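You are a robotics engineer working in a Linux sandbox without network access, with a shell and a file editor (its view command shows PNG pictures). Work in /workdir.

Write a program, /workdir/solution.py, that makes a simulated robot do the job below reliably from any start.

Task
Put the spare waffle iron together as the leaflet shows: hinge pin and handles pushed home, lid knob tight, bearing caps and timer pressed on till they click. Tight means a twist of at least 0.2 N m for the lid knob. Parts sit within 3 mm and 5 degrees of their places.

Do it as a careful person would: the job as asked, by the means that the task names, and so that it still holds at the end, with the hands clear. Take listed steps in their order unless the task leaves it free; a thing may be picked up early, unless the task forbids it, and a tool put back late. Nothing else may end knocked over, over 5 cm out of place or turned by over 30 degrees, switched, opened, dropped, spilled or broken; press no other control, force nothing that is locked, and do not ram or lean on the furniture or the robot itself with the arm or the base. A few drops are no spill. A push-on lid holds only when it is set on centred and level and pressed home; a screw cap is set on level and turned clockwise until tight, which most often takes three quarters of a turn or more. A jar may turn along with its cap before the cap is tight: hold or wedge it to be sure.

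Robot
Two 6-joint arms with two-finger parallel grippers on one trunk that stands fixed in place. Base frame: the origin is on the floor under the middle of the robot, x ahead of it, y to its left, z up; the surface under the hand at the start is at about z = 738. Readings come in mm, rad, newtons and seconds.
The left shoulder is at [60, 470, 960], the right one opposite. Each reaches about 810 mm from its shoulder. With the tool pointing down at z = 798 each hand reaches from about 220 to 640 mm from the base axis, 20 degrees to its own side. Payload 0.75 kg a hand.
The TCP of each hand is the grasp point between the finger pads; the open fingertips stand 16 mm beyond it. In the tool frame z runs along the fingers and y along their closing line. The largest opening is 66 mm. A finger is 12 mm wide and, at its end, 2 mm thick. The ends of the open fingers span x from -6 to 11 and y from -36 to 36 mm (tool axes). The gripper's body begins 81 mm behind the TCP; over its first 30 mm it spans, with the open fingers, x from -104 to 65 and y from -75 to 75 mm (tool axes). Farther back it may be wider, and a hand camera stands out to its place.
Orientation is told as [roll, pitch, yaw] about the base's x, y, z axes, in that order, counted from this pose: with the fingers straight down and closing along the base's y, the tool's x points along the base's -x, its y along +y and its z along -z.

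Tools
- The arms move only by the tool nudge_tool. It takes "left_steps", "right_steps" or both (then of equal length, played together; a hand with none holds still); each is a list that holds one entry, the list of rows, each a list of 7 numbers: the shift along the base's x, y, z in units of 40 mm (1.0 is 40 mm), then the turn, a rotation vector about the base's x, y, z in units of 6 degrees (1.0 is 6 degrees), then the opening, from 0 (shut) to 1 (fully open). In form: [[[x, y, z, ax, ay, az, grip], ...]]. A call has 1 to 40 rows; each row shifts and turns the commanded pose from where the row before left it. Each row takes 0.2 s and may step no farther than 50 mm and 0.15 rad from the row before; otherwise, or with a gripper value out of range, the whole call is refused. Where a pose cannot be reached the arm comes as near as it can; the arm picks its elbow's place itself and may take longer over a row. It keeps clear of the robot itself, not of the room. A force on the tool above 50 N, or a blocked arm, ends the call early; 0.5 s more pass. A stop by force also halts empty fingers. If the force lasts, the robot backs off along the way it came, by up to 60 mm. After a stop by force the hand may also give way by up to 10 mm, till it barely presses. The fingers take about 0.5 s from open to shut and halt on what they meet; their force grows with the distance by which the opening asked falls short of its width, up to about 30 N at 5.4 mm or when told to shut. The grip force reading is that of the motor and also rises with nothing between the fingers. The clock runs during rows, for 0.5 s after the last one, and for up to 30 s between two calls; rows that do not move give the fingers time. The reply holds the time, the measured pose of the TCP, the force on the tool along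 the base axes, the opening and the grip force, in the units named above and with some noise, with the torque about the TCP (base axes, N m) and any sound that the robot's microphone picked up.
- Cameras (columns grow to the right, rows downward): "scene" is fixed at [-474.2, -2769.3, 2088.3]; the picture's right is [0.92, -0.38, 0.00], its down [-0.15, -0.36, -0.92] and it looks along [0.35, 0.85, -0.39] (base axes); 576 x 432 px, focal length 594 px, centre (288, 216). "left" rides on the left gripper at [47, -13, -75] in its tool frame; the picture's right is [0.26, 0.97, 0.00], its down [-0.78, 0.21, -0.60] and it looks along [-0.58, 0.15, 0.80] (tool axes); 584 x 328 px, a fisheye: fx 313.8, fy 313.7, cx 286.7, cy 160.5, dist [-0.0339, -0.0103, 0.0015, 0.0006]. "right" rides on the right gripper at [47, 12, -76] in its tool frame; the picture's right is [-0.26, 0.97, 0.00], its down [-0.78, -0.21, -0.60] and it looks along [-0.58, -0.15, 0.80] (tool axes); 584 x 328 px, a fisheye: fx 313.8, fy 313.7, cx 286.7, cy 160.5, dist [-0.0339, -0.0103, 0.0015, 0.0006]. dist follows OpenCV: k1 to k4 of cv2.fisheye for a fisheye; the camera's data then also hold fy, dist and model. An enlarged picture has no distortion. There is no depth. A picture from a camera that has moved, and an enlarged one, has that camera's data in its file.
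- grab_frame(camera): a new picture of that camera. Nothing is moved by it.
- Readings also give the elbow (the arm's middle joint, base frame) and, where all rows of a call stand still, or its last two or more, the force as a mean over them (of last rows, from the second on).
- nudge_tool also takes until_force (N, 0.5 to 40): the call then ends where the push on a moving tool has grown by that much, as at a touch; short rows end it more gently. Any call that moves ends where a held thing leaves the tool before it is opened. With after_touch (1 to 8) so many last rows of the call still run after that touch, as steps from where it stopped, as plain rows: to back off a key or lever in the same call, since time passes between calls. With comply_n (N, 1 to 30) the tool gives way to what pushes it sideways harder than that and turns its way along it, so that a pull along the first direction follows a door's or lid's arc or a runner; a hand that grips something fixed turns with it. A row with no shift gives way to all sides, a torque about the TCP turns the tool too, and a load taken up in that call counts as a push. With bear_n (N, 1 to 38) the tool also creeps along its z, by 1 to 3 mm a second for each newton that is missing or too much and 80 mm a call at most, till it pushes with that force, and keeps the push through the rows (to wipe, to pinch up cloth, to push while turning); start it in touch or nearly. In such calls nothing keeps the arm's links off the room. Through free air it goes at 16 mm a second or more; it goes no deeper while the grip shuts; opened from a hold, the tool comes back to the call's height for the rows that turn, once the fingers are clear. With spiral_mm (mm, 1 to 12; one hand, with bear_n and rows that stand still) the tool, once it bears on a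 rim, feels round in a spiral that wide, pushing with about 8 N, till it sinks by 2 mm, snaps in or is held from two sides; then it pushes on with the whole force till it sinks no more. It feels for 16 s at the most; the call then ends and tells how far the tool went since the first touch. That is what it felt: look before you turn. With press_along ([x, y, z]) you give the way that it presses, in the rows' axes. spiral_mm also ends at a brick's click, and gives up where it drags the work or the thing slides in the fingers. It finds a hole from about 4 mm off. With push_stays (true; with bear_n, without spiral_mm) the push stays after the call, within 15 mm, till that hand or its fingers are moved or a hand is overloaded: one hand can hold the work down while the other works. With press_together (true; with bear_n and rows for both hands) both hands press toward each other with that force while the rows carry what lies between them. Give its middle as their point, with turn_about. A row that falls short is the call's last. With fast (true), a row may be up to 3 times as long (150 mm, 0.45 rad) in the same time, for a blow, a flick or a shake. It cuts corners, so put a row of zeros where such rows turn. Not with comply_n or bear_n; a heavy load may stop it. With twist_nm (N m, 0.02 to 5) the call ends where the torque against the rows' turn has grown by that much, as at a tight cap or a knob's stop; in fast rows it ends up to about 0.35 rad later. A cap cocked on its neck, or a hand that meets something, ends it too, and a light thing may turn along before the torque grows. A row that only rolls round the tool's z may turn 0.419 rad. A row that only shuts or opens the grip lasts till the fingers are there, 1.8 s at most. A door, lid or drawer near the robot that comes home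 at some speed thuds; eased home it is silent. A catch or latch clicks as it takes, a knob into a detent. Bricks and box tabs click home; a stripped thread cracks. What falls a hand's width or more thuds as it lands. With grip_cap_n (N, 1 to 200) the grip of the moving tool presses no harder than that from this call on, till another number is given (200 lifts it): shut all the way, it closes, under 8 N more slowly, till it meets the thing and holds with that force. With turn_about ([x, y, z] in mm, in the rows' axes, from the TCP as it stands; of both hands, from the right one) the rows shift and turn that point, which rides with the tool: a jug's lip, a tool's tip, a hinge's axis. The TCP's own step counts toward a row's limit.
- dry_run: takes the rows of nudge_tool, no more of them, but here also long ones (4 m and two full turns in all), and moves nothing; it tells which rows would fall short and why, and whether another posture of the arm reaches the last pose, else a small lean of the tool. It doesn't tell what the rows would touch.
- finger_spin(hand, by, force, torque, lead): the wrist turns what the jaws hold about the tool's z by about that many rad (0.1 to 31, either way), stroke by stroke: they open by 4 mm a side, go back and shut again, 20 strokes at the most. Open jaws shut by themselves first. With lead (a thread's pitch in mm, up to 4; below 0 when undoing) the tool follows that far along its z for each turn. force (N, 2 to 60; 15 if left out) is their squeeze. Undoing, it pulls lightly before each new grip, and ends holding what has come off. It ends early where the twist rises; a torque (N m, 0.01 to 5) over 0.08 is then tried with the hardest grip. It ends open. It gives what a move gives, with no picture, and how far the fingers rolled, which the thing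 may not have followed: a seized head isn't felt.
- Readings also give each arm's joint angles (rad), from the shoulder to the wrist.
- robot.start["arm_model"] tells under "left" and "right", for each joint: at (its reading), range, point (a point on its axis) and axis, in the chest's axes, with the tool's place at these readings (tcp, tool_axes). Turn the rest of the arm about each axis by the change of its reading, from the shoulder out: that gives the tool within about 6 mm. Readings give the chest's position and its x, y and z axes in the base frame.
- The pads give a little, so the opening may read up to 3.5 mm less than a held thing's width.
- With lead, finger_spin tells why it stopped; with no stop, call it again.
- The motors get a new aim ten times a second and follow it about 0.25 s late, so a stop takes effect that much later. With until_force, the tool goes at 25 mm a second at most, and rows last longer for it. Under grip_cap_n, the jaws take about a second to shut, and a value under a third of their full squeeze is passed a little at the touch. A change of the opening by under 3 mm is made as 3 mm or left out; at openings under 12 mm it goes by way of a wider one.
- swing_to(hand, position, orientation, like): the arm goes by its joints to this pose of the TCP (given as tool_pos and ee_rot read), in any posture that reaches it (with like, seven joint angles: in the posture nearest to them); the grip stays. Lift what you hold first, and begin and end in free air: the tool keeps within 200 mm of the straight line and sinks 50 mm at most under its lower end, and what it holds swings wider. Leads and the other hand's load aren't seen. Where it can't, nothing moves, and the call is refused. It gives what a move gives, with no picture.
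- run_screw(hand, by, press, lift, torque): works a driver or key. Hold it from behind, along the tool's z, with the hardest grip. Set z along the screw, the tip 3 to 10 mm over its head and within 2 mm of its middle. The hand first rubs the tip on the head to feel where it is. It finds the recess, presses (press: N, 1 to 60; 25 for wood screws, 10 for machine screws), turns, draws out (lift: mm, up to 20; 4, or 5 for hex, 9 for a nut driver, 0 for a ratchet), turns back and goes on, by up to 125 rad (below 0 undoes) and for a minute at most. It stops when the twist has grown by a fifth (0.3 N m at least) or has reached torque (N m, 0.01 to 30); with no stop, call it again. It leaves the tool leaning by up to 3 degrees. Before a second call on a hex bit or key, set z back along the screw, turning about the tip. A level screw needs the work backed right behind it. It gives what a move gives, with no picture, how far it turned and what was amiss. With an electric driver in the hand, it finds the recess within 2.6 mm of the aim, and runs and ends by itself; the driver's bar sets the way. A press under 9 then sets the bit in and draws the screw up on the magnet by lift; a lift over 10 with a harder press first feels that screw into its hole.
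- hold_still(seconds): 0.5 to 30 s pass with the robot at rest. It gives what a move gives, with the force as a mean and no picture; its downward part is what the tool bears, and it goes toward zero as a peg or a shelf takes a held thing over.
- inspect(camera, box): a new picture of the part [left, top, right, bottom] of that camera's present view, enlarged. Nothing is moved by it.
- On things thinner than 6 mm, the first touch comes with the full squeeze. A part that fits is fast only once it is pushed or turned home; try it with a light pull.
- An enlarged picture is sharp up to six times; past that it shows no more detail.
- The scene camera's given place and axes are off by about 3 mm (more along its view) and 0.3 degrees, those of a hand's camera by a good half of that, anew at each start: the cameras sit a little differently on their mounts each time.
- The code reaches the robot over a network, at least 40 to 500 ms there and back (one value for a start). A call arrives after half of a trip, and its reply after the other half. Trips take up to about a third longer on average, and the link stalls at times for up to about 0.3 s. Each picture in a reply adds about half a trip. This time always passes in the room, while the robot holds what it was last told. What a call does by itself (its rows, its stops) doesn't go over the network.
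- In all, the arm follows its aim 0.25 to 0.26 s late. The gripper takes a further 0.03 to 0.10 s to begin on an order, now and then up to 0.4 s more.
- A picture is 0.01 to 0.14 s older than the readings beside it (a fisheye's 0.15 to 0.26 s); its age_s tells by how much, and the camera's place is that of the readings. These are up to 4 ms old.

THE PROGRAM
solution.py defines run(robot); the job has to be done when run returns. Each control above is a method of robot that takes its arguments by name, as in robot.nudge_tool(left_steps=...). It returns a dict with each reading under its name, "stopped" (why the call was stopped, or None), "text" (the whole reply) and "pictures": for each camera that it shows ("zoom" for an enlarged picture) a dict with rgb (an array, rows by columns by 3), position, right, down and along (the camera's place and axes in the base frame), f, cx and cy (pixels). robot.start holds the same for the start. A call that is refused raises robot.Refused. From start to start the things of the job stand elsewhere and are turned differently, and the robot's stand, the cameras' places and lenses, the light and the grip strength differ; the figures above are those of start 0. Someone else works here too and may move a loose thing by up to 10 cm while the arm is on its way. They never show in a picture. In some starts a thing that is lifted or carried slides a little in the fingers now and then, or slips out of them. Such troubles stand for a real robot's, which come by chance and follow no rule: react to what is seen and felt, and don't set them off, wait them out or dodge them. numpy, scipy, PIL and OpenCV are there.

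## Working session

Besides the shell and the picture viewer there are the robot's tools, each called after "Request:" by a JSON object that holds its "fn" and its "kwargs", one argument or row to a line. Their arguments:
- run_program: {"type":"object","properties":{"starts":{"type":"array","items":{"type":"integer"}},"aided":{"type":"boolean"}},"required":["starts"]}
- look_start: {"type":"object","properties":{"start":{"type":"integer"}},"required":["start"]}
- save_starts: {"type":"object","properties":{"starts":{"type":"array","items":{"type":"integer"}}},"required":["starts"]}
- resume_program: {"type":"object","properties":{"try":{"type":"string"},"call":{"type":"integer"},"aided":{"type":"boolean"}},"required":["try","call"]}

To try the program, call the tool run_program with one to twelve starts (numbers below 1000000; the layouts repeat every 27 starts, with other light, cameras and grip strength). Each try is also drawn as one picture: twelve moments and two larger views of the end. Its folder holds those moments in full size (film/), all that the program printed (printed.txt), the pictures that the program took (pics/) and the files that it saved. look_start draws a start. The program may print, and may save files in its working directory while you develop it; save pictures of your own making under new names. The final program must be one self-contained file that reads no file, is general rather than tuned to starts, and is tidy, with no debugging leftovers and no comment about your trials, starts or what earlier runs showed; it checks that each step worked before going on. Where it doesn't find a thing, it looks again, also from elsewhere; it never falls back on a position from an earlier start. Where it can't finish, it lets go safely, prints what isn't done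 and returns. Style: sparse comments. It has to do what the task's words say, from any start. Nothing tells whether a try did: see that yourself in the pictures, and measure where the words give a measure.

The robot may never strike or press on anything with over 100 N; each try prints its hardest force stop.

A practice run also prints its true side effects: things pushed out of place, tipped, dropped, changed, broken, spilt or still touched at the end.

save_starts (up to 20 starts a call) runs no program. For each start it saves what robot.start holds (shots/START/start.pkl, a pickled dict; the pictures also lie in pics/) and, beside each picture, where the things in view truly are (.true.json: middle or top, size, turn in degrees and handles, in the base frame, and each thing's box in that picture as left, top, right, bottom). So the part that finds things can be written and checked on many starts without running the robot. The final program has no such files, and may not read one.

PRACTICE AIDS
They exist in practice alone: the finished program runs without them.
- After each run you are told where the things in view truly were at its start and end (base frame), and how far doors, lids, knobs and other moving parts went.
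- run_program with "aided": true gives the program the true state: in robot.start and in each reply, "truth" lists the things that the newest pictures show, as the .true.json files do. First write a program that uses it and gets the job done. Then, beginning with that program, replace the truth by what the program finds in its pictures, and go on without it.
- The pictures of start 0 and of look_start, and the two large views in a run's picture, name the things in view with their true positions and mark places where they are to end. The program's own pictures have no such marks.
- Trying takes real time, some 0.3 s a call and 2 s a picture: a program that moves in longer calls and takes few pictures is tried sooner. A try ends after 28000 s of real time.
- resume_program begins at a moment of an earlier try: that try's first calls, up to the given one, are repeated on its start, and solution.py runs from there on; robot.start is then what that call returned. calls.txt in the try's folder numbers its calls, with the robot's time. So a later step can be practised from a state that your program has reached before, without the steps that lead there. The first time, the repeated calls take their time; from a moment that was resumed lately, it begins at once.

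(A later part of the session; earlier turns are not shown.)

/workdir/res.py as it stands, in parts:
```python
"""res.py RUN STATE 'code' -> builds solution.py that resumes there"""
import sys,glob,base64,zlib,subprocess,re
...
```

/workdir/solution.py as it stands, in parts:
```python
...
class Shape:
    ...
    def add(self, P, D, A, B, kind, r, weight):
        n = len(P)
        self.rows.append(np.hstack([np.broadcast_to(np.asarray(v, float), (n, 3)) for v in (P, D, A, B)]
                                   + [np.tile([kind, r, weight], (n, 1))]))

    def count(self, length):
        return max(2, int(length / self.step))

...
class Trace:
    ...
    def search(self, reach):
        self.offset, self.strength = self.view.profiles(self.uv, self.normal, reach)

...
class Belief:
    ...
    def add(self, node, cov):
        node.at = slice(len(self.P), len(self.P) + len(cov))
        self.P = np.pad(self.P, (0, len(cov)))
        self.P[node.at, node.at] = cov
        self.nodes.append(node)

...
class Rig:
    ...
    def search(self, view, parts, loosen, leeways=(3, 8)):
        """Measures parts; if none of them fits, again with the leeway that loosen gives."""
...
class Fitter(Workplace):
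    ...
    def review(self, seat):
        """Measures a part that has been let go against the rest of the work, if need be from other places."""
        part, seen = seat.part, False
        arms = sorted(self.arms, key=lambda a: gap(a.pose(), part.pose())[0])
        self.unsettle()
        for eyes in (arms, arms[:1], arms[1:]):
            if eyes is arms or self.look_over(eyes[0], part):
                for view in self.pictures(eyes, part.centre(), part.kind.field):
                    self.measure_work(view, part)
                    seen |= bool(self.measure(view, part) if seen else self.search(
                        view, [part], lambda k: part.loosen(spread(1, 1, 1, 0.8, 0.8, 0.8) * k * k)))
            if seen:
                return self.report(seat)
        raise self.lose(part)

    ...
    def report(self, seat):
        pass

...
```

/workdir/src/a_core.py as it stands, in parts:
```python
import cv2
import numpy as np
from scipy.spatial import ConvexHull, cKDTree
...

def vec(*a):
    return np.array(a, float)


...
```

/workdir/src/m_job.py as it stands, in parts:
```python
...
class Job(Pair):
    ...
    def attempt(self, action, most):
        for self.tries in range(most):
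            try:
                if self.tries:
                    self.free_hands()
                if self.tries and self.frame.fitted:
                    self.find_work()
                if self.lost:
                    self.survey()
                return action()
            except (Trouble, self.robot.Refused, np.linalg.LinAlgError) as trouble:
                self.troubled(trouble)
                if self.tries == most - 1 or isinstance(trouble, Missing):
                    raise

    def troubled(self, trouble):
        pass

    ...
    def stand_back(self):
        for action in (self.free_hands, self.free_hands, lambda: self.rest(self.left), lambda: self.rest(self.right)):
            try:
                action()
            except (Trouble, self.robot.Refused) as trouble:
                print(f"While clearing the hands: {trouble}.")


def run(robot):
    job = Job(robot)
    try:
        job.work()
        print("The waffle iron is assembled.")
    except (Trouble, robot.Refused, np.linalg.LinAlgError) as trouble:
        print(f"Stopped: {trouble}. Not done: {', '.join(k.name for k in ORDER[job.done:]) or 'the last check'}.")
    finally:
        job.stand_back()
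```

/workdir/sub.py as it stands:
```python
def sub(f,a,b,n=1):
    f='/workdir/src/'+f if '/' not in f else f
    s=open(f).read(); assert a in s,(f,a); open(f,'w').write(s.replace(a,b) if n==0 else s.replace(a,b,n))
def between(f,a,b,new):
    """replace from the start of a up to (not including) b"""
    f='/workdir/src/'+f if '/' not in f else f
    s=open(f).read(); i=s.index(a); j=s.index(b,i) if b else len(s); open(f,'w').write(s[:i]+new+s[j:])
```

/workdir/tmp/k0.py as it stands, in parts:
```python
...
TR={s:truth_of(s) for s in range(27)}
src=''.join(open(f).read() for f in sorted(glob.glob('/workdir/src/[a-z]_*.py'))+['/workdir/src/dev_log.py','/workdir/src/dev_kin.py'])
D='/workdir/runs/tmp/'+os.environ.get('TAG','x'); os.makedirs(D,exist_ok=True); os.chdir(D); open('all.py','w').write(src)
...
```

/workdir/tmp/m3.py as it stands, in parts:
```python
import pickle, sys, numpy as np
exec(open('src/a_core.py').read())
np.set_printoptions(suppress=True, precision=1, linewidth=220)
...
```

```bash
cd /workdir && cat src/j_hands.py
```

```text
# ---------------------------------------------------------------- taking hold and putting down

PAD, TIP = vec(3, 0, 9), vec(3.4, 0, 16)


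class Grip:
    """A pose of the tool in a part's axes; slant: the part turns so far as the fingers shut."""

    def __init__(self, point, closing, approach, width, cost, play=8.0, slant=0.0, sway=1.0):
        R = np.array([np.cross(closing, approach), closing, approach]).T
        self.shut = pose(point - R @ PAD, R)
        self.T = pose(point - rz(slant) @ R @ PAD, rz(slant) @ R)
        self.width, self.cost, self.slant, self.sway = width, cost, slant, sway
        self.opening, self.gap = min(66.0, width + 2 * play), 0.0 if play else 3.0


def grips_at(point, closing, width, cost=0.0, lean=50, **how):
    closing = unit(closing)
    return [Grip(vec(*point), k * closing, rot(closing * a) @ (-EX if closing[2] else -EZ), width, cost, **how)
            for a in np.arange(-lean, min(lean + 1, 180), 10) * DEG for k in BOTH]


def pokes_at(point, way):
    """Poses in which the shut fingers meet an upright face with the corner of their tips."""
    found = []
    for lean in (20, 30, 40, 50):
        for k in BOTH:
            closing, approach = k * np.cross(way, EZ), np.sin(lean * DEG) * way - np.cos(lean * DEG) * EZ
            R = np.array([np.cross(closing, approach), closing, approach]).T
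            corner = TIP + 5 * np.sign(R[:, 0] @ way) * EX
            found.append(Grip(point + R @ (PAD - corner), closing, approach, 0, abs(lean - 40) / 40, play=0))
    return found


def presses_on(point, closing, opening, lean=20):
    """Poses in which the tips of the parted fingers stand on a level face."""
    return [Grip(vec(*point) + g.T[:3, :3] @ (PAD - TIP), g.T[:3, 1], g.T[:3, 2], opening, 2 * (1 + g.T[2, 2]), play=0)
            for g in grips_at(point, closing, opening, lean=lean)]


def around(step):
    return [vec(np.cos(a), np.sin(a), 0) for a in np.arange(0, 360, step) * DEG]


def every_grip(kind):
    if kind is PAN:
        return [g for k in BOTH for g in grips_at((0, k * 88.5, 20), EY, 3, sway=3)] + [
            g for k in BOTH for y in (0, 25, -25) for g in grips_at((k * 99, y, 11.5), EX, 2, 0.3 + abs(y) / 80, sway=3)]
    if kind is HOUSING:
        return [g for u in around(15) if u[0] > 0.6 and abs(u[1]) > 0.3
                for g in grips_at(92.2 * u + 15 * EZ, u, 5.5, 0.5 * abs(u[1]), 20, sway=4)]
    if kind is EARED:
        return [g for k in BOTH for g in grips_at((0, 106 * k, 15), EX, 28, lean=30, sway=2)] + [
            g for u in around(10) if abs(u[0]) > 0.3
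            for g in grips_at(84 * u + 26 * EZ, u, 6, 1.6 - abs(u[1]), 40, play=6, sway=2)]
    if kind is BOSSED:
        return [g for u in around(15)[:12] for g in grips_at((0, 0, 26), u, 22, play=10)]
    if kind is LID:
        return grips_at((48, 0, 43), EY, 22.6, lean=30)
    if kind is BLOCK:
        return grips_at((0, 0, 27), EY, 38, lean=180) + grips_at((0, 0, 23), EX, 24, 0.25, 180)
    if kind is CAP:
        return grips_at((0, 0, 22), EY, 49, lean=180, play=7) + grips_at((0, 0, 33), EX, 31, 0.8, 180)
    if kind is PIN:
        return grips_at((0, -32, 11), EX, 20, lean=180)
    if kind is KNOB:
        return [g for u in around(30)[:6] for g in grips_at((0, 0, 14), u, 30, lean=180)]
    if kind is TIMER:
        return grips_at((0, 0, 13), EY, 36, lean=180) + grips_at((0, 0, 13), EX, 48, 0.3, 180, play=7)
    return grips_at((10, 0, 11), EY, 24, lean=180)


def spin_grips():
    """Grips on the knob that put its axis on that of the wrist."""
    return [Grip(12.5 * EZ + 2.6 * np.cross(u, -EZ), u, -EZ, 30, 0) for u in around(30)]


def table_grips(kind):
    """Grips to shift a part by: a block clings less to pads on its sides, and a far long part can be met askew."""
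    if kind is BLOCK:
        return grips_at((0, 0, 27), EY, 38, 1.2, 180) + grips_at((0, 0, 23), EX, 24, lean=180)
    point, closing, width = ((0, 0, 11), EY, 24) if kind is HANDLE else ((0, -30, 11), EX, 20)
    return every_grip(kind) + [
        g for slant in (-35, -20, 20, 35) if kind in (HANDLE, PIN)
        for g in grips_at(point, closing, width, 0.5 + abs(slant) / 40, play=21, slant=slant * DEG, sway=4)]


def turning_grips(kind):
    """Grips that also get at a part on its side or on its head."""
    more = {HANDLE: grips_at((10, 0, 10), EZ, 20, lean=180),
            TIMER: grips_at((0, 0, 8), EY, 36, 0.2, 180) + grips_at((0, 0, 8), EX, 48, 0.4, 180, play=7),
            KNOB: [g for u in around(30)[:6] for g in grips_at((0, 0, 9.5), u, 30, 0.2, 180)]}
    return every_grip(kind) + more.get(kind, [])


class Hands(Finder):
    def stance(self, arm, T, weight=0.0):
        """How awkward a pose of the tool is; infinite if it is out of reach."""
        q = arm.joints(T) if T[2, 2] < -0.1 else None
        if q is None:
            return np.inf
        return (0.7 * np.arccos(max(-1.0, min(1.0, -T[2, 2]))) + 0.2 * abs(q[3]) + 0.08 * abs(q[5])
                + 1.5 * max(0, 0.95 - q[2]) + 2 * max(0, 0.55 - q[4])
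                + 0.6 * max(0, arm.effort(q, weight) - STRAIN))

    def worst_stance(self, arm, poses, weight=0.0):
        """The worst stance on a way; infinite also if the wrist would have to turn past its stop."""
        worst = max(self.stance(arm, T, weight) for T in poses)
        if worst < np.inf and np.any(np.abs(np.diff([arm.joints(T)[5] for T in poses])) > 2.5):
            return np.inf
        return worst

    def choose(self, arms, part, grips, places, way=45 * EZ):
        """The handiest (cost, arm, grip, place) to bring a part to one of the (cost, pose) places, or None."""
        rooms, best = {}, (np.inf,)

        def free(arm, grip, at, *without):
            if (arm, without) not in rooms:
                rooms[arm, without] = Room(self, arm, False, without)
            return (arm.joints(at @ pose(-55 * EZ)) is not None
                    and rooms[arm, without].clearance(arm.joints(at), grip.opening) > 1.0)

        picks = [(g.cost + self.stance(arm, part.pose() @ g.T, part.kind.weight), arm, g) for arm in arms for g in grips]
        for first, arm, grip in sorted(picks, key=lambda p: p[0]):
            if first >= best[0] or not free(arm, grip, part.pose() @ grip.T):
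                continue
            ends = []
            for extra, place in places:
                if first + extra < best[0]:
                    T = place @ grip.shut
                    cost = first + extra + max(self.stance(arm, B, part.kind.weight) for B in (T, shifted(T, way)))
                    if cost < np.inf and arm.effort(arm.joints(T), part.kind.weight) < STRENGTH:
                        ends.append((cost, place))
            for cost, place in sorted(ends, key=lambda e: e[0])[:6]:
                if cost < best[0] and free(arm, grip, place @ grip.shut, part):
                    best = cost, arm, grip, place
        return best if len(best) > 1 else None

    def handiest(self, arms, part, grips, poses=()):
        """The best (arm, grip) for a part that is to pass through the given poses."""
        rooms = {arm: Room(self, arm, partner=False) for arm in arms}
        rated = [(g.cost + self.worst_stance(arm, [T @ g.T for T in (part.pose(), *poses)]), arm, g)
                 for arm in arms for g in grips]
        for cost, arm, grip in sorted(rated, key=lambda r: r[0]):
            T = part.pose() @ grip.T
            if cost < np.inf and arm.joints(T @ pose(-55 * EZ)) is not None:
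                if rooms[arm].clearance(arm.joints(T @ pose(-grip.gap * EZ)), grip.opening) > 0.5:
                    return arm, grip
        raise Trouble(f"no hand gets at the {part.kind.name}")

    def make_way(self, arm, T):
        """Brings the tool to T, with the other arm out of the way if need be."""
        try:
            if Room(self, arm).from_partner(arm.joints(T)) < 18:
                raise Trouble("the other hand is there")
            self.travel(arm, T)
        except Trouble:
            if arm.held and not arm.has_hold():
                raise
            self.rest(self.other(arm))
            self.travel(arm, T)

    def sight(self, arm, part):
        """Measures a part that lies before the hand, and what is around it; returns how far it has moved."""
        view, was = self.picture(arm), part.pose()
        if part.fitted:
            self.unsettle()
            self.measure_work(view)
        else:
            loosen = lambda much: part.loosen(lying(part.local, 2.5 * much, 2.5 * much))
            loosen(1)
            if not self.search(view, [part], loosen):
                raise self.lose(part)
            self.measure_all(view, part)
        return gap(was, part.pose())[0]

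    def reach_for(self, arm, part, grip):
        at = lambda back: part.pose() @ grip.T @ pose(-back * EZ)
        self.make_way(arm, at(55))
        if self.sight(arm, part) > 18:
            raise Trouble(f"the {part.kind.name} has moved")
        arm.grip = grip.opening / 66
        self.glide(arm, at(30), 6)
        self.settle(arm, lambda: at(26), 1.5, 3)
        self.glide(arm, at(5), 6)
        arm.touching = part
        self.advance(arm, lambda: at(0), at(0)[:3, 2], 4.0, near=1.0)

    def grasp(self, arm, part, grip):
        self.set_grip(arm, 0)
        arm.hold, arm.slipped = grip, False
        if not arm.has_hold() or arm.width > grip.width + 4:
            self.draw_back(arm, grip.opening)
            raise Trouble(f"the fingers missed the {part.kind.name}")
        off = inv(part.pose() @ grip.T @ pose(PAD)) @ arm.pose() @ pose(PAD)
        off = pose(off[:3, 3] * (1, 0, 1), ry(rotvec(off[:3, :3])[1]))
        part.put(arm, pose(PAD) @ inv(grip.shut @ pose(PAD) @ off), np.zeros((6, 6)))
        arm.held = part
        self.doubt_hold(arm, grip.sway)

    def doubt_hold(self, arm, much):
        part = arm.held
        part.loosen(seen_from(inv(part.local) @ pose(PAD), spread(0.8, 0.25, 0.8, 0.8, 1.5, 0.6) * much ** 2))

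    def laid_like(self, part, local):
        """Where a part lies on the table, given that it rests on the same face as at local."""
        lies = inv(self.table.pose()) @ part.pose()
        return pose((*lies[:2, 3], local[2, 3]), rz(yaw_of(lies @ inv(local))) @ local[:3, :3])

    def overhang(self, P):
        """How far points lie beyond where the table is known to be."""
        P = apply(inv(self.axes), P)[:, :2]
        return np.maximum(self.low - P, P - self.high).max()

    def slide_nearer(self, arm, ease):
        """Slides the held part over the table to where the shoulder lifts it with ease."""
        T, things, weight = arm.pose(), Room(self, arm).things, arm.held.kind.weight
        load = apply(T, self.load_of(arm))
        P, over = np.vstack([load, apply(T, hand_points(arm.width))]), max(20, self.overhang(load))
        apart, inward = min(12, nearest(things, P, 20).min() - 1), unit((shoulder(arm.hand) - T[:3, 3]) * (1, 1, 0))
        found = [(max(arm.effort(arm.q, weight), ease), 0 * EZ)]
        for angle in np.arange(-60, 61, 15) * DEG:
            for far in range(10, 200, 10):
                shift = far * rz(angle) @ inward
                q = arm.joints(shifted(T, shift), min(0.15, far / 300))
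                if q is None or nearest(things, P + shift, 20).min() < apart or self.overhang(load + shift) > over:
                    break
                found.append((max(arm.effort(q, weight), ease) + far / 500, shift))
        shift = min(found, key=lambda f: f[0])[1]
        if any(shift):
            self.glide(arm, shifted(T, shift), 5)
        if arm.effort(arm.q, weight) > STRENGTH + 0.05 * self.tries:
            local, name = self.laid_like(arm.held, arm.held.rested), arm.held.kind.name
            self.let_go(arm, self.table, local, lying(local, 3, 3))
            raise Trouble(f"the {name} is too far out to be lifted")

    def lift(self, arm, height=30):
        part, ease = arm.held, EASE - 0.4 * min(self.tries, 3)
        if part.pose()[2, 3] < self.table.pose()[2, 3] + 8 and arm.effort(arm.q, part.kind.weight) > ease:
            self.slide_nearer(arm, ease)
        if gap(self.table.pose() @ part.rested, part.pose())[0] < 130:
            part.rested = self.laid_like(part, part.rested)
        arm.borne, arm.borne_at, arm.touching = part.kind.weight, apply(part.local, part.kind.centre), None
        self.glide(arm, self.raised(arm, arm.pose(), height), 6)

    def measure_held(self, view, arm):
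        if not arm.has_hold():
            raise Trouble(f"the {arm.held.kind.name} slipped out")
        return self.search(view, [arm.held], lambda much: self.doubt_hold(arm, much))

    def take(self, arm, part, grip):
        self.reach_for(arm, part, grip)
        if part.parent is self.table:
            part.rested = part.local
        self.grasp(arm, part, grip)
        self.lift(arm)
        self.doubt_hold(arm, grip.sway)
        self.measure_held(self.picture(arm), arm)

    def advance(self, arm, goal, way, most, firm=0.0, near=0.5, step=4.0):
        """Moves along way till goal() is near and holds against firm newtons, or pushing with most is in vain.

        Returns how far off the goal still is.
        """
        off = lambda: goal()[:3, 3] - arm.pose()[:3, 3]
        force, was, trim, clicks, soft = 0.0, 0.0, np.zeros(3), self.clicks, arm.softness(way)
        for _ in range(45):
            before = off() @ way
            if before < near and (was >= firm or before < -4):
                break
            lead = np.clip(before + 0.3, 0.5, 2.0 if force > 1.5 else step)
            path = self.line(arm, arm.pose(), shifted(goal(), (lead - before) * way + trim), 2.0)
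            if path is None:
                break
            path += [path[-1]] * int(abs(force - was) / 3)
            push = np.outer(np.linspace(was, force, len(path) + 1)[1:], way)
            if not self.send({arm: arm.rows(path, push) + arm.still(1)}):
                was = 0.0
                break
            was, gain = force, before - off() @ way
            self.advanced(arm, goal, way, force)
            aside = off() - (off() @ way) * way
            trim = 0.85 * trim + 0.6 * unit(aside) * max(0, np.linalg.norm(aside) - 0.4)
            trim *= min(1, 2.5 / (np.linalg.norm(trim) + 1e-9))
            stalled = gain < 0.35 * lead
            if self.clicks > clicks or stalled and force >= most:
                break
            if stalled or off() @ way < near:
                force = min(most, force + min(2.0, 2.5 / soft) + 0.35 * force)
            else:
                force = max(0, force - max(0, gain - lead) / soft)
        arm.pushing, arm.eased = was * way, arm.joints(shifted(goal(), -(off() @ way) * way), 0.0)
        return off() @ way

    def advanced(self, arm, goal, way, force):
        pass

    def relax(self, *arms):
        """Stops pushing, and stays where the tool is."""
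        count = 1 + int(max(np.linalg.norm(arm.pushing) for arm in arms) / 4)
        fading, plans = np.linspace(1, 0, count + 1)[1:], {}
        for arm in arms:
            arm.side[1:3] = 0
            arm.last = arm.q if arm.eased is None else (arm.q + arm.eased) / 2
            plans[arm] = arm.rows([arm.last] * count, np.outer(fading, arm.pushing)) + arm.still(1)
            arm.pushing = np.zeros(3)
        self.send(plans)

    def let_go(self, arm, base, local, cov):
        part = arm.held
        arm.borne = 0.0
        self.relax(arm)
        part.put(base, local, cov)
        arm.held = None
        self.draw_back(arm, arm.hold.opening)

    def draw_back(self, arm, opening):
        self.set_grip(arm, opening)
        self.glide(arm, arm.pose() @ pose(-30 * EZ), 5)
        arm.touching, arm.grip = None, 1.0
        self.glide(arm, arm.pose() @ pose(-25 * EZ), 8)

    def set_down(self, arm, local):
        """Puts the held part on the table and measures where it lies."""
        part = arm.held
        at = lambda up: shifted(self.table.pose() @ local, up * EZ) @ inv(part.local)
        self.make_way(arm, at(30))
        self.doubt_hold(arm, 1.5)
        self.measure_held(self.picture(arm), arm)
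        self.glide(arm, at(8), 6)
        arm.touching = self.table
        self.advance(arm, lambda: at(0), -EZ, 6.0, 2.0)
        local, held = self.laid_like(part, local), part.local
        self.let_go(arm, self.table, local, lying(local, 2.0, 2.0))
        try:
            self.sight(arm, part)
        except Trouble:
            self.shed(arm, part, held)
            raise

    def shed(self, arm, part, held):
        """Strips off a part that has come along on a finger, by setting it down again and moving on past it."""
        view, opened = self.picture(arm), (arm.width - arm.hold.width) / 2 * EY
        fit = max((Fit(view, part.shape, inv(arm.eye.local) @ shifted(held, k * opened), spread(2, 2, 2, 3, 3, 3))
                   .best(self.belief.dice) for k in BOTH), key=Fit.worth)
        if fit.worth() > 0.55:
            T = shifted(arm.pose(), (part.pose() - arm.eye.pose() @ fit.C)[:3, 3])
            self.glide(arm, shifted(T, 6 * EZ), 6)
            arm.touching = self.table
            self.advance(arm, lambda: shifted(T, -14 * EZ), -EZ, 6.0)
            self.relax(arm)
            self.draw_back(arm, 66)
```

```bash
cd /workdir && cat src/k_table.py
```

```text
# ---------------------------------------------------------------- making room, and drawing the frame within reach

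WORK_X, WORK_Y = 372, -130
CELL = 5.0
BACKS = {HANDLE: presses_on((0, 0, 23), EX, 34, 50), PIN: presses_on((0, -28, 23), EY, 16, 50)}


class Workplace(Hands):
    def plan_table(self):
        """The table reaches at least as far as the parts on it; the frame is to come to its near edge."""
        self.frame, self.housing, self.lid = (self.of_kind(kind)[0] for kind in (FRAME, HOUSING, LID))
        self.axes = flat(*self.frame.local[:2, 3], 0, yaw_of(self.frame.local))
        P = apply(inv(self.axes), np.vstack([apply(p.local, p.kind.coarse) for p in self.parts]))[:, :2]
        self.low, self.high, self.staged = P.min(0), P.max(0), np.eye(4)
        y = min(0, max(self.low[1] + 106, apply(inv(self.axes), (WORK_X, WORK_Y + 150, 0))[1]))
        for work_y in WORK_Y - np.arange(0, 81, 20):
            x = (work_y - apply(self.axes, (0, y, 0))[1]) / self.axes[1, 0]
            self.lay_lanes(0, 0, x, y)
            if self.housing_places():
                break
        self.under_handles = apply(self.axes @ flat(x, y, 0), crust(corners((170, 262), pm(38), (0, 10)), 8.0))

    def lay_lanes(self, x0, y0, x, y):
        self.stops = [vec(x0, y), vec(x, y)]
        self.lanes = [(vec(x0 - 170, y - 105), vec(x0 + 170, max(y, y0) + 105)),
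                      (vec(min(x, x0) - 170, y - 105), vec(max(x, x0) + 170, y + 105))]

    def footprint(self, kind, local):
        return thinned(apply(inv(self.axes) @ local, kind.coarse)[:, :2], 8.0)

    def from_lanes(self, P):
        return np.min([np.linalg.norm(P - np.clip(P, low, high), axis=-1) for low, high in self.lanes]
                      + [np.full(P.shape[:-1], 999.0)], axis=0)

    def covers(self, part, points):
        P = apply(part.pose(), part.kind.coarse)
        return cKDTree(points[:, :2]).query(P[:, :2])[0].min() < 20

    def in_lane(self, part):
        return (self.from_lanes(self.footprint(part.kind, part.local)).min() < 14
                or part.kind in SMALL and part.kind is not BLOCK and self.covers(part, self.under_handles))

    def way_in(self, part):
        """The ground over which a far part is drawn before it can be lifted."""
        hand = min(SIDE, key=lambda hand: outreach(hand, part.pose()))
        far = np.clip(outreach(hand, part.pose()) - 630 + 16 * part.kind.weight, 0, 190)
        shift = far * unit((shoulder(hand) - part.centre()) * (1, 1, 0))
        return np.vstack([apply(part.pose(), part.kind.coarse) + k * shift for k in (0.5, 1)])

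    def spots(self, part, rests, apart, ignore=(), also=()):
        """Free poses on the table for a part, each with the room that it has to spare."""
        origin = self.low - 320
        grid = np.moveaxis(np.indices(((self.high + 320 - origin) / CELL).astype(int)), 0, -1) * CELL + origin
        cells = lambda P: tuple(np.clip(np.round((P - origin) / CELL).astype(int), 0, np.array(grid.shape[:2]) - 1).T)
        empty = np.ones(grid.shape[:2], np.uint8)
        taken = [apply(p.pose(), p.kind.skin) for p in self.parts if p is not part and p not in ignore]
        if part.kind in SMALL and part.kind is not BLOCK:
            taken.append(self.under_handles)
        taken += [self.way_in(p) for p in self.of_kind(PAN) if p is not part and p.parent is self.table]
        for P in taken + [self.leaflet, *also]:
            empty[cells(apply(inv(self.axes), P)[:, :2])] = 0
        room = cv2.distanceTransform(empty, cv2.DIST_L2, 5) * CELL - apart
        if part.pose()[2, 2] > 0.7:
            room = np.minimum(room, self.from_lanes(grid) - 22)
        on_table = np.minimum(grid - self.low, self.high - grid).min(-1) - 12
        middles = grid[::2, ::2][on_table[::2, ::2] > 0]
        found = []
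        for rest in rests:
            P = apply(rest, part.kind.coarse)
            spare = np.full(len(middles), 99.0)
            for field, points in ((room, P), (on_table, P[P[:, 2] < 12])):
                for p in thinned(points[:, :2], 8.0 if part.kind in SMALL else 16.0):
                    spare = np.minimum(spare, field[cells(middles + p)])
            found += [(s, self.axes @ shifted(rest, (*m, 0))) for s, m in zip(spare, middles) if s > 0]
        return found

    def draw_nearer(self, part):
        """Drags a part that lies crosswise and far off towards the shoulder, with the fingertips on its back."""
        arm, grip = self.handiest(self.arms, part, BACKS[part.kind])
        inward = unit((shoulder(arm.hand) - part.centre()) * (1, 1, 0))
        others = np.vstack([apply(p.pose(), p.kind.coarse) for p in self.parts if p is not part])
        far = 0
        while (far < outreach(arm.hand, part.pose()) - 520 and not self.covers(part, others - inward * (far + 5))
               and arm.joints(shifted(part.pose() @ grip.T, inward * (far + 5))) is not None):
            far += 5
        self.reach_for(arm, part, grip)
        self.advance(arm, lambda: part.pose() @ grip.T, -EZ, 5.0, 3.0)
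        start = arm.pose()
        self.play(arm, [shifted(start, inward * d) for d in range(0, far + 1, 5)], -4 * EZ)
        local = shifted(part.local, (arm.pose() - start)[:3, 3] * (1, 1, 0))
        part.put(self.table, local, lying(local, 6, 6))
        self.relax(arm)
        self.draw_back(arm, grip.opening)
        self.sight(arm, part)

    def shift_to(self, part, arms, places):
        """Brings a part to the best of some (cost, pose on the table)."""
        places = sorted(places, key=lambda p: p[0])
        groups = [[k for k, (_, T) in enumerate(places) if outreach(arm.hand, T) < reach]
                  for arm in arms for reach in (630, 740)]
        places = [(places[k][0], self.table.pose() @ places[k][1])
                  for k in sorted({k for group in groups for k in group[:12] + group[12:400:12]})]
        grips = table_grips(part.kind)
        plan = self.choose(arms, part, grips, places)
        for _ in range(3):
            if plan is None and places and part.kind in BACKS:
                self.draw_nearer(part)
                plan = self.choose(arms, part, grips, places)
        if plan is None:
            raise Trouble(f"no way to move the {part.kind.name}")
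        _, arm, grip, place = plan
        self.take(arm, part, grip)
        self.set_down(arm, inv(self.table.pose()) @ place)

    def parking_places(self, part, also):
        """Poses for a small part where the hand that is to fit it reaches it well."""
        rests = [flat(0, 0, 0, a * DEG) for a in range(0, 360, 30)]
        at_left = lambda T: apply(inv(self.axes), T[:3, 3])[0] < self.stops[1][0] - 170
        either = part.kind in (BLOCK, CAP) and not any(
            p.fitted or at_left(p.pose()) for p in self.of_kind(part.kind) if p is not part)
        places, posts = [], apply(self.axes @ flat(*self.stops[1], 0), [(-150, 0, 0), (150, 0, 0)])
        for spare, T in self.spots(part, rests, 24 - 2 * min(self.tries, 4), also=also):
            out = (T[:3, 3] - shoulder("left" if either and at_left(T) else "right"))[:2]
            far = np.linalg.norm(out)
            across = abs(unit(out) @ T[:2, 0 if part.kind is PIN else 1]) if part.kind.turns else 0
            cost = max(0, far - 490) / 100 * (1 + across) + max(0, 290 - far) / 40 + max(spare / 40, (8 - spare) / 8)
            places.append((cost + max(0, 120 - np.linalg.norm(posts - T[:3, 3], axis=1).min()) / 40, T))
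        return places

    def as_if(self, part, local, plan):
        """What plan() would give if a part lay elsewhere on the table."""
        was, (part.parent, part.local) = (part.parent, part.local), (self.table, local)
        try:
            return plan()
        finally:
            part.parent, part.local = was

    def roomy_places(self, part, rests, count):
        spots = self.spots(part, [flat(0, 0, 0, a * DEG) @ rest for a in range(0, 360, 30) for rest in rests], 24)
        rated = [(self.belief.dice.rand() - min(spare, 50) / 100, T) for spare, T in spots[::3]
                 if 380 < min(outreach(hand, T) for hand in SIDE) < 660]
        return [T for _, T in sorted(rated, key=lambda r: r[0])[:count]]

    def quarter_turn(self, part, rests):
        """Takes a part leaning one way and sets it down leaning the other, or shifts it to where that can be done."""
        grips, on_table = turning_grips(part.kind), lambda places: [(0, self.table.pose() @ T) for T in places]
        places = on_table(self.roomy_places(part, rests, 90))
        leaning = [g for g in grips if -0.8 < (part.pose() @ g.T)[2, 2] < -0.6]
        turning = lambda: self.choose(self.arms, part, leaning, places)
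        plan = turning()
        if plan is None:
            lies = pose(part.local[2, 3] * EZ, part.local[:3, :3])
            good = (T for T in self.roomy_places(part, [lies], 60) if self.as_if(part, T, turning))
            plan = next(filter(None, (self.choose(self.arms, part, grips, on_table([T])) for T in good)), None)
        if plan is None:
            raise Trouble(f"no way to stand the {part.kind.name} up")
        self.take(plan[1], part, plan[2])
        self.set_down(plan[1], inv(self.table.pose()) @ plan[3])

    def stand_up(self, part):
        """A part on its head goes by way of a side, a handle on its side by way of its end."""
        for _ in range(6):
            up = part.pose()[2, :3]
            if up[2] > 0.7:
                return
            if part.kind is HANDLE and abs(up[1]) > 0.7:
                self.quarter_turn(part, [resting(HANDLE, ry(-np.pi / 2))])
            else:
                self.quarter_turn(part, toppled(part.kind)[:-1] if up[2] < -0.7 else [UPRIGHT])
            if part.pose()[2, 2] > 0.7:
                self.find_anew(part)
        raise Trouble(f"the {part.kind.name} does not stay upright")

    def park(self, part, also=()):
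        self.stand_up(part)
        self.shift_to(part, self.arms, self.parking_places(part, also))

    def put_back(self, arm):
        """Lays the held part down where it came from, or else at the nearest free place."""
        part = arm.held
        if arm.touching is not None:
            self.relax(arm)
            self.lift(arm)
        rests = [flat(0, 0, 0, a * DEG) for a in range(0, 360, 20)]
        rate = lambda T: (gap(T, part.rested)[0] / 300
                          + self.stance(arm, self.table.pose() @ T @ inv(part.local), part.kind.weight))
        for k in range(4):
            places = sorted((T for _, T in self.spots(part, rests, 25)[::7]), key=rate) if k else [part.rested]
            try:
                return self.set_down(arm, places[min(10 * k * k - 10 * k, len(places) - 1)])
            except Trouble:
                if arm.held is None or not arm.has_hold() or k == 3:
                    raise

    def loose_small(self):
        return [p for p in self.parts if p.kind in SMALL and p.parent is self.table]

    def clear_spot(self, wanted):
        for p in self.loose_small():
            if self.covers(p, wanted):
                self.park(p, [wanted])

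    def housing_places(self):
        """Both hands reach the housing if its long stem lies at the frame's front left corner."""
        corner = self.axes @ flat(*self.stops[-1] + (-190, -115), 0)
        rests = [flat(0, 0, 0, -a * DEG) for a in (17, 24, 31, 38, 45)]
        return [(np.linalg.norm(apply(T, (250, 0, 0)) - corner[:3, 3]) / 25 + abs(yaw_of(inv(corner) @ T) + 0.54) * 2
                 + max(0, 280 - apply(T, (232, 0, 0))[0]) / 8, T)
                for _, T in self.spots(self.housing, rests, 16, self.loose_small())]

    def move_large(self, part, arm, places):
        if not places:
            raise Trouble(f"no room for the {part.kind.name}")
        best = min(places, key=lambda p: p[0])
        self.clear_spot(apply(best[1], part.kind.skin))
        self.shift_to(part, [arm], [best])

    def lid_places(self):
        rest = flat(0, 0, 0, yaw_of(inv(self.axes) @ self.lid.local))
        return [(np.linalg.norm(T[:3, 3] - self.lid.local[:3, 3]) / 100, T)
                for _, T in self.spots(self.lid, [rest], 14, self.loose_small())]

    def prepare(self):
        """Clears a lane, and brings the frame through it to where both hands reach all of it."""
        x, y = apply(inv(self.axes), self.frame.local[:3, 3])[:2]
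        self.lay_lanes(x, y, *self.stops[1])
        if self.in_lane(self.lid):
            self.move_large(self.lid, self.right, self.lid_places())
        if gap(self.housing.local, self.staged)[0] > 20:
            self.move_large(self.housing, self.left, self.housing_places())
            self.staged = self.housing.local
        while waiting := [p for p in self.loose_small() if self.in_lane(p)]:
            self.park(min(waiting, key=lambda p: p.local[1, 3]))
        if self.lost:
            raise Trouble(f"the {self.lost[0].kind.name} has been moved")
        self.bring_frame()

    def frame_offset(self, stop):
        return apply(self.axes, (*stop, 0)) - self.frame.local[:3, 3]

    def drag_frame(self, arm, stop, press):
        frame, kept, start = self.frame, arm.bias.copy(), arm.pose()
        way = unit(self.frame_offset(stop))
        for _ in range(12):
            left = self.frame_offset(stop)
            if left @ way < 6:
                break
            was = arm.pose()[:3, 3]
            goal = pose((*(was + unit(left) * min(35, np.linalg.norm(left)))[:2], start[2, 3]), start[:3, :3])
            path = self.line(arm, arm.pose(), goal, 4.0)
            if path is None:
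                break
            push = (3 + 0.25 * press) * way - press * EZ
            free = self.send({arm: arm.rows(path, np.linspace(arm.pushing, push, len(path))) + arm.still(2)})
            arm.pushing = push
            self.advanced(arm, lambda: goal, way, 8)
            if free:
                off = arm.q - path[-1]
                arm.bias += 0.5 * off
            frame.local = shifted(frame.local, (arm.pose()[:3, 3] - was) * (1, 1, 0))
            frame.loosen(lying(frame.local, 5, 2.5))
            view = self.picture(arm)
            if not free or not (self.measure_work(view) if frame.fitted else self.measure(view, frame)):
                frame.loosen(lying(frame.local, 12, 4))
                break
        arm.bias = kept
        self.relax(arm)

    def pull_frame(self):
        """Hooks the fingertips behind the fence, and draws the frame to the table's near edge."""
        arm, frame, stop = self.right, self.frame, self.stops[0]
        grips = [Grip(vec(0, -84 - 7 * np.sin(a), 18 + 7 * np.cos(a) + 5.5 * np.sin(a)), k * EX, rx(a) @ -EZ, 34, 0)
                 for a in np.arange(0, 41, 5) * DEG for k in BOTH]
        grips = [g for g in grips if g.T[1, 0] < 0]
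        _, grip = self.handiest([arm], frame, grips, [shifted(frame.pose(), self.frame_offset(stop))])
        self.reach_for(arm, frame, grip)
        self.advance(arm, lambda: frame.pose() @ grip.T, -EZ, 10.0, 6.0)
        self.drag_frame(arm, stop, 12)
        self.glide(arm, shifted(arm.pose(), 15 * EZ), 5)
        self.draw_back(arm, grip.opening)
        self.sight(arm, frame)

    def slide_frame(self, stop):
        """Moves the frame sideways by one of its posts."""
        for _ in range(3):
            offset = self.frame_offset(stop)
            if abs(offset @ self.axes[:3, 0]) < 15:
                return
            hand = self.left if offset[1] > 0 else self.right
            x = -150 * SIDE[hand.hand]
            grips = grips_at((x, 0, 72), EY, 56, lean=70, play=5) + grips_at((x, 0, 80), EX, 30, 0.3, 70)
            _, grip = self.handiest([hand], self.frame, grips, [shifted(self.frame.pose(), offset)])
            self.reach_for(hand, self.frame, grip)
            self.set_grip(hand, 0)
            self.drag_frame(hand, stop, 0)
            self.draw_back(hand, grip.opening)
            self.sight(hand, self.frame)

    def bring_frame(self):
        for _ in range(3):
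            if self.frame_offset(self.stops[0]) @ self.axes[:3, 1] < -15:
                self.pull_frame()
        self.slide_frame(self.stops[1])
        self.lanes = []
```

```bash
cd /workdir && cat src/l_pair.py
```

```text
# ---------------------------------------------------------------- parts that take both hands

OVER = 56
BOTH_GRIPS = {HOUSING: (grips_at((-116, 0, 40), EY, 55, play=5.5), grips_at((232, 0, 22), EY, 14.6, play=10)),
              EARED: ([g for g in every_grip(EARED) if apply(g.T, PAD)[1] > 35],
                      [g for g in every_grip(EARED) if apply(g.T, PAD)[1] < -100])}


def passing(poses, step):
    """The poses on a way through the given ones."""
    found = []
    for A, B in zip(poses, poses[1:]):
        far, turned = gap(A, B)
        n = int(max(far, 300 * turned) / step) + 1
        found += [blend(A, B, (k + 1) / n) for k in range(n)]
    return found


def level_with(T, B):
    return shifted(T, (B - T)[2, 3] * EZ)


class Pair(Fitter):
    def plan_both(self, seat, start, rooms=None):
        """The handiest (cost, left grip, right grip) to bring a part from start to its seat, or None."""
        rooms = rooms or [Room(self, arm, False, [seat.part]) for arm in self.arms]
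        way = [start, level_with(start, seat.pose(OVER))]
        way += passing([way[1], seat.pose(OVER)], 110) + [seat.pose(seat.short)]
        options = []
        for arm, room, grips in list(zip(self.arms, rooms, BOTH_GRIPS[seat.kind]))[::-1]:
            options.insert(0, [])
            rated = [(g.cost + self.worst_stance(arm, [T @ g.T for T in way], seat.kind.weight / 2), g) for g in grips]
            for cost, g in sorted(rated, key=lambda r: r[0]):
                if cost < np.inf and len(options[0]) < 5 and arm.joints(start @ g.T @ pose(-55 * EZ)) is not None:
                    spare = [room.clearance(arm.joints(T @ g.T), g.opening) for T in (start, seat.pose(seat.short + 3))]
                    if min(spare) > 0.5:
                        options[0].append((cost + max(0, 9 - spare[0]) / 12, g, apply(g.T, hand_points(g.opening))))
            if not options[0]:
                return None
        pairs = [(a + b, left, right) for a, left, P in options[0] for b, right, Q in options[1]
                 if nearest(cKDTree(P), Q, 50).min() > 48]
        return min(pairs, key=lambda p: p[0], default=None)

    def better_places(self, seat, places):
        """Those poses on the table from which both hands take a part clearly more easily than from where it lies."""
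        if seat.part.parent is not self.table:
            return []
        now = self.plan_both(seat, seat.part.pose())
        rooms = [Room(self, arm, False, [seat.part] + self.loose_small()) for arm in self.arms]
        plans = [(self.plan_both(seat, self.table.pose() @ T, rooms), T) for T in places]
        return sorted(((plan[0], T) for plan, T in plans if plan and (not now or plan[0] < now[0] - 0.6)), key=lambda p: p[0])

    def stage_housing(self, seat):
        places = self.better_places(seat, [T for _, T in sorted(self.housing_places(), key=lambda p: p[0])[:72:3]])
        if places:
            self.move_large(self.housing, self.left, places)

    def free_way(self, part, goal, room):
        """Stops by which a flat part gets over the table to goal, or None."""
        start, dice, rim = part.pose(), self.belief.dice, part.kind.coarse
        rim = rim[np.linalg.norm(rim[:, :2], axis=1) > 84]
        spare = lambda stops: nearest(room.things, [apply(T, rim) for T in passing([start] + stops, 15)], 22).min(1)
        best = np.inf, [shifted(blend(start, goal, k / 4), (0, 40, 0)) for k in (1, 2, 3)] + [goal]
        for k in range(450):
            stops, step = list(best[1]), dice.randn(4) * (40, 40, 0, 0.4) * dice.rand()
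            stops[k % 3] = stops[k % 3] @ flat(*step)
            best = min(best, (np.sum(1 + np.maximum(0, 22 - spare(stops)) ** 3 / 80), stops), key=lambda b: b[0])
        return best[1] if spare(best[1]).min() > max(3, 8 - 2 * self.tries) else None

    def plan_slide(self, part, goal, room):
        """A grip and the stops by which the left hand draws a part over the table to goal, or None."""
        arm, start = self.left, part.pose()
        stops = self.free_way(part, min(alike(part.kind, goal), key=lambda T: gap(T, start)[1]), room)
        poses = [start] + passing([start] + (stops or []), 25)
        rated = [(g.cost + self.worst_stance(arm, [start @ g.T @ pose(-55 * EZ)] + [T @ g.T for T in poses]), g)
                 for g in every_grip(part.kind) if stops]
        for cost, grip in sorted(rated, key=lambda r: r[0]):
            if cost < np.inf and all(room.clearance(arm.joints(T @ grip.T), grip.opening) > 3 for T in poses):
                return grip, stops
        return None

    def slide(self, arm, part, grip, stops):
        self.reach_for(arm, part, grip)
        self.grasp(arm, part, grip)
        arm.borne, arm.borne_at, arm.touching = part.kind.weight / 4, PAD, None
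        try:
            for T in passing([part.pose()] + stops, 90):
                self.glide(arm, shifted(T, 5 * EZ) @ inv(part.local), 8)
            arm.touching = self.table
            self.advance(arm, lambda: stops[-1] @ inv(part.local), -EZ, 4.0, 2.0)
        finally:
            local = self.laid_like(part, UPRIGHT)
            self.let_go(arm, self.table, local, lying(local, 2.0, 2.0))
        self.sight(arm, part)

    def stage_eared(self, seat):
        """Draws the grid to the frame's front left corner, where the right hand gets at one of its ears."""
        part, corner = seat.part, apply(self.frame.local, (-270, -20, 0))
        places = [T for turn in (25, 40, 55) for _, T in sorted(
            self.spots(part, [flat(0, 0, 0, turn * DEG)], 14, self.loose_small()),
            key=lambda spot: np.linalg.norm(spot[1][:3, 3] - corner))[:40:4]]
        self.face_right(part)
        room = Room(self, self.left, False, [part] + self.loose_small())
        for _, T in self.better_places(seat, places):
            if plan := self.plan_slide(part, self.table.pose() @ T, room):
                swept = [apply(B, EARED.coarse) for B in passing([part.pose()] + plan[1], 25)]
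                self.clear_spot(np.vstack(swept + [apply(T, 1.25 * EARED.coarse)]))
                self.slide(self.left, part, *plan)
                return self.face_right(part)

    def face_right(self, part):
        """Both ears are alike; the one that the right hand takes counts as the front one."""
        if part.pose()[:2, 1] @ (1, 0.5) < 0:
            part.put(part.parent, part.local @ flat(0, 0, 0, np.pi), spread(1.5, 1.5, 0.5, 0.3, 0.3, 1.5))

    def holders(self, part):
        return [arm for arm in self.arms if arm.held is part and arm.has_hold()]

    def carry(self, part, goals, step):
        """Moves a part through some poses with the hands that hold it."""
        arms, now, helper = self.holders(part), part.pose(), self.other(part.parent)
        poses = passing([now] + goals, step)
        paths = {arm: [arm.joints(T @ inv(now) @ arm.pose(), 0.0) for T in poses] for arm in arms}
        if any(q is None for path in paths.values() for q in path):
            raise Trouble(f"the hands do not reach with the {part.kind.name}")
        pad = lambda arm: apply(inv(part.pose()) @ arm.pose(), PAD)
        pivot, was = pad(part.parent), pad(helper)
        if not self.send({arm: arm.rows(path) + arm.still(2) for arm, path in paths.items()}):
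            raise Trouble(f"the hands were stopped with the {part.kind.name}")
        for arm in arms:
            if arm.touching is None:
                arm.learn()
        if helper in arms:
            turn = np.cross(unit(was - pivot), unit(pad(helper) - pivot))
            part.local = part.local @ pose(pivot, rot(turn)) @ pose(-pivot)

    def study_by_both(self, part, much=1.0):
        if len(self.holders(part)) < 2:
            raise Trouble(f"the {part.kind.name} slipped out")
        pivot = pose(apply(inv(part.local), PAD))
        doubt = lambda k: part.loosen(seen_from(pivot, spread(0.8, 0.6, 0.8, 1.0, 0.5, 0.3) * k * k))
        doubt(much)
        for arm in self.arms:
            view = self.picture(arm)
            self.search(view, [part], doubt)
            self.measure_work(view)

    def lower_by_both(self, seat):
        part = seat.part
        for k in range(4):
            for out in (12, 5, 3):
                self.study_by_both(part)
                self.carry(part, [seat.pose(seat.depth + out)], 4)
            for arm in self.arms:
                arm.touching = seat.base
            for out in [*range(seat.depth, int(seat.short) - 1, -3)] + [-2] * (not seat.short):
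                sway = [shifted(seat.pose(out + 2), 0.8 * k * seat.across(a)) for a in range(7) if k and out > 3]
                self.carry(part, sway + [seat.pose(out)], 2)
            self.unsettle()
            self.study_by_both(part)
            self.report(seat)
            if seat.out() < 1.5 * seat.short + 2.5 and seat.turned() < 4:
                return
            self.carry(part, [seat.pose(seat.depth + 12)], 4)
            for arm in self.arms:
                arm.touching = None
        raise Trouble(f"the {part.kind.name} does not go in")

    def share_load(self, part):
        levers = [np.linalg.norm(apply(part.pose(), part.kind.centre) - arm.pose()[:3, 3]) for arm in self.arms]
        for arm, lever in zip(self.arms, levers[::-1]):
            arm.held, arm.slipped, arm.touching = part, False, None
            arm.borne, arm.borne_at = part.kind.weight * lever / sum(levers), PAD

    def bring_by_both(self, seat, lead):
        """Lifts a part over the posts and lowers it into its seat; lead is the hand with the firmer grip."""
        part, start = seat.part, (seat.part.parent, seat.part.local)
        plan = self.plan_both(seat, part.pose())
        if plan is None:
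            raise Trouble(f"the hands do not both get at the {part.kind.name}")
        for arm, arm.hold in zip(self.arms, plan[1:]):
            self.reach_for(arm, part, arm.hold)
        for arm in self.arms:
            arm.grip = 0.0
        self.send({arm: arm.still(5) for arm in self.arms})
        part.put(lead, inv(lead.pose()) @ part.pose(), spread(1, 1, 0.5, 1, 0.5, 0.5))
        self.share_load(part)
        try:
            if len(self.holders(part)) < 2:
                raise Trouble(f"the fingers missed the {part.kind.name}")
            self.carry(part, [shifted(part.pose(), 25 * EZ)], 5)
            self.study_by_both(part, 2)
            self.carry(part, [level_with(start[0].pose() @ start[1], seat.pose(OVER)), seat.pose(OVER)], 11)
            self.lower_by_both(seat)
        except Trouble:
            self.bring_down(seat, start)
            raise

    def bring_down(self, seat, start):
        """Ends a carry that has gone wrong: back at its start if that can be, else where the part is."""
        part, ends = seat.part, [start, (seat.base, seat.local)]
        holders, over_start = self.holders(part), level_with(start[0].pose() @ start[1], seat.pose(OVER))
        below = [end for end in ends if np.linalg.norm((end[0].pose() @ end[1] - part.pose())[:2, 3]) < 20]
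        end = None
        try:
            if len(holders) == 1:
                part.put(holders[0], inv(holders[0].pose()) @ part.pose(), spread(1, 1, 1, 1, 1, 1))
                self.leave(self.other(holders[0]))
                if not below:
                    self.catch_again(part, holders[0])
            if len(self.holders(part)) == 2 and not (below and below[0] is start):
                self.carry(part, [level_with(part.pose(), over_start), over_start], 8)
                below = [start]
            if holders:
                self.carry(part, [below[0][0].pose() @ below[0][1]], 5)
                end = below[0]
        finally:
            if end is None:
                for arm in self.holders(part):
                    self.advance(arm, lambda: level_with(arm.pose(), shifted(self.table.pose(), 30 * EZ)), -EZ, 3.0, step=8.0)
            self.release_by_both(part, *(end or (self.table, self.laid_like(part, UPRIGHT))))
            if end is None:
                self.lose(part)
                self.dropped.append(part.kind)

    def catch_again(self, part, holder):
        """Takes hold again of the end that has slipped from one hand, and lifts it as it was."""
        arm, level, held, fits = self.other(holder), part.pose(), part.local, []
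        holder.touching = part
        views = [self.picture(eye) for eye in self.arms]
        for angle in np.arange(-48, 49, 4) * DEG:
            local = pose(PAD, ry(angle)) @ pose(-PAD) @ held
            cov = seen_from(inv(local) @ pose(PAD), spread(2, 1, 2, 2, 2.5, 2))
            part.put(holder, local, cov)
            if part.centre()[2] < apply(level, part.shape.middle)[2] + 1:
                found = [self.expect(view, part).best(self.belief.dice) for view in views]
                fits.append((sum(max(0, f.worth() - 0.35) * min(f.shown, 120) for f in found), local, cov))
        part.put(holder, *max(fits, key=lambda f: f[0])[1:])
        if not any([self.measure(view, part) for view in views]):
            raise Trouble(f"the {part.kind.name} hangs out of sight")
        _, arm.hold = self.handiest([arm], part, BOTH_GRIPS[part.kind][self.arms.index(arm)], [level])
        self.reach_for(arm, part, arm.hold)
        self.set_grip(arm, 0)
        self.share_load(part)
        if not arm.has_hold():
            raise Trouble(f"the fingers missed the {part.kind.name}")
        self.carry(part, [level], 5)

    def leave(self, arm):
        arm.held, arm.borne = None, 0.0
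        self.relax(arm)
        self.draw_back(arm, arm.hold.opening)

    def release_by_both(self, part, base, local):
        arms = [arm for arm in self.arms if arm.held is part]
        part.put(base, local, spread(2, 2, 2, 2, 1, 1))
        part.fitted = base is not self.table
        for arm in arms:
            arm.borne, arm.held, arm.touching = 0.0, None, part
        self.relax(*arms)
        for arm in arms:
            arm.grip = arm.hold.opening / 66
        self.send({arm: arm.still(4) for arm in arms})
        for arm in arms:
            self.draw_back(arm, arm.hold.opening)
```

```bash
cd /workdir && cat > tmp/p.py <<'EOF'
from sub import *
sub('m_job.py','''            except (Trouble, self.robot.Refused, np.linalg.LinAlgError) as trouble:
                self.troubled(trouble)
                if self.tries == most - 1 or isinstance(trouble, Missing):
                    raise
''','''            except Exception as trouble:
                self.troubled(trouble)
                if self.tries == most - 1 or isinstance(trouble, Missing):
                    raise
                print(f"Trying again: {trouble}.")
''')
sub('m_job.py','''            except (Trouble, self.robot.Refused) as trouble:
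                print(f"While''','''            except Exception as trouble:
                print(f"While''')
sub('m_job.py','''    except (Trouble, robot.Refused, np.linalg.LinAlgError) as trouble:''','''    except Exception as trouble:''')
sub('a_core.py','import cv2\n','''"""Puts the waffle iron together as its leaflet shows.

The parts are found and measured by fitting models of their edges to the pictures of the hand cameras.
The frame is drawn to where both hands reach it; then each part is fitted, checked and, if need be, done again.
"""
import cv2
''')
sub('a_core.py','''def vec(*a):''','''# ---------------------------------------------------------------- geometry

def vec(*a):''')
sub('k_table.py','''                off = arm.q - path[-1]
                arm.bias += 0.5 * off
''','''                arm.bias += 0.5 * (arm.q - path[-1])
''')
EOF
PYTHONPATH=. python tmp/p.py
cat > mkfinal.py <<'EOF'
import glob, re
s = "".join(open(f).read() for f in sorted(glob.glob("src/[a-z]_*.py")))
hooks = "record|advanced|report|noted|noted_end|troubled"
s = re.sub(r"    def (%s)\(self[^\n]*\):\n        pass\n\n" % hooks, "", s)
s = s.replace("return self.report(seat)", "return")
s = re.sub(r"^ +self\.(%s)\([^\n]*\)\n" % hooks, "", s, flags=re.M)
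assert not re.search(r"\b(%s)\(" % hooks, s)
open("solution.py", "w").write(s)
compile(s, "solution.py", "exec")
print(s.count("\n"), "lines; longest", max(map(len, s.split("\n"))))
EOF
python mkfinal.py; python -m pyflakes solution.py 2>&1 | head; python - <<'EOF'
import re,ast
s=open('/workdir/solution.py').read()
t=ast.parse(s)
names=set()
for n in ast.walk(t):
    if isinstance(n,(ast.FunctionDef,ast.ClassDef)): names.add(n.name)
    if isinstance(n,ast.Name) and isinstance(n.ctx,ast.Store): names.add(n.id)
    if isinstance(n,ast.Attribute) and isinstance(n.ctx,ast.Store): names.add(n.attr)
print([n for n in names if len(re.findall(r'\b'+n+r'\b',s))<2])
print([i+1 for i,l in enumerate(s.split('\n')) if len(l)>120])
EOF
grep -n "print(\|open(\|truth" solution.py
```

```text
3492 lines; longest 129
python3.13: No module named pyflakes
['project', 'on_level']
[716, 1430, 1670, 1674, 1839, 1850, 1852, 1942, 2017, 2782, 2871, 3039, 3207, 3419]
2272:    def footprint(self, kind, local):
2284:        return (self.from_lanes(self.footprint(part.kind, part.local)).min() < 14
3414:                print(f"Trying again: {trouble}.")
3481:                print(f"While clearing the hands: {trouble}.")
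3488:        print("The waffle iron is assembled.")
3490:        print(f"Stopped: {trouble}. Not done: {', '.join(k.name for k in ORDER[job.done:]) or 'the last check'}.")
```

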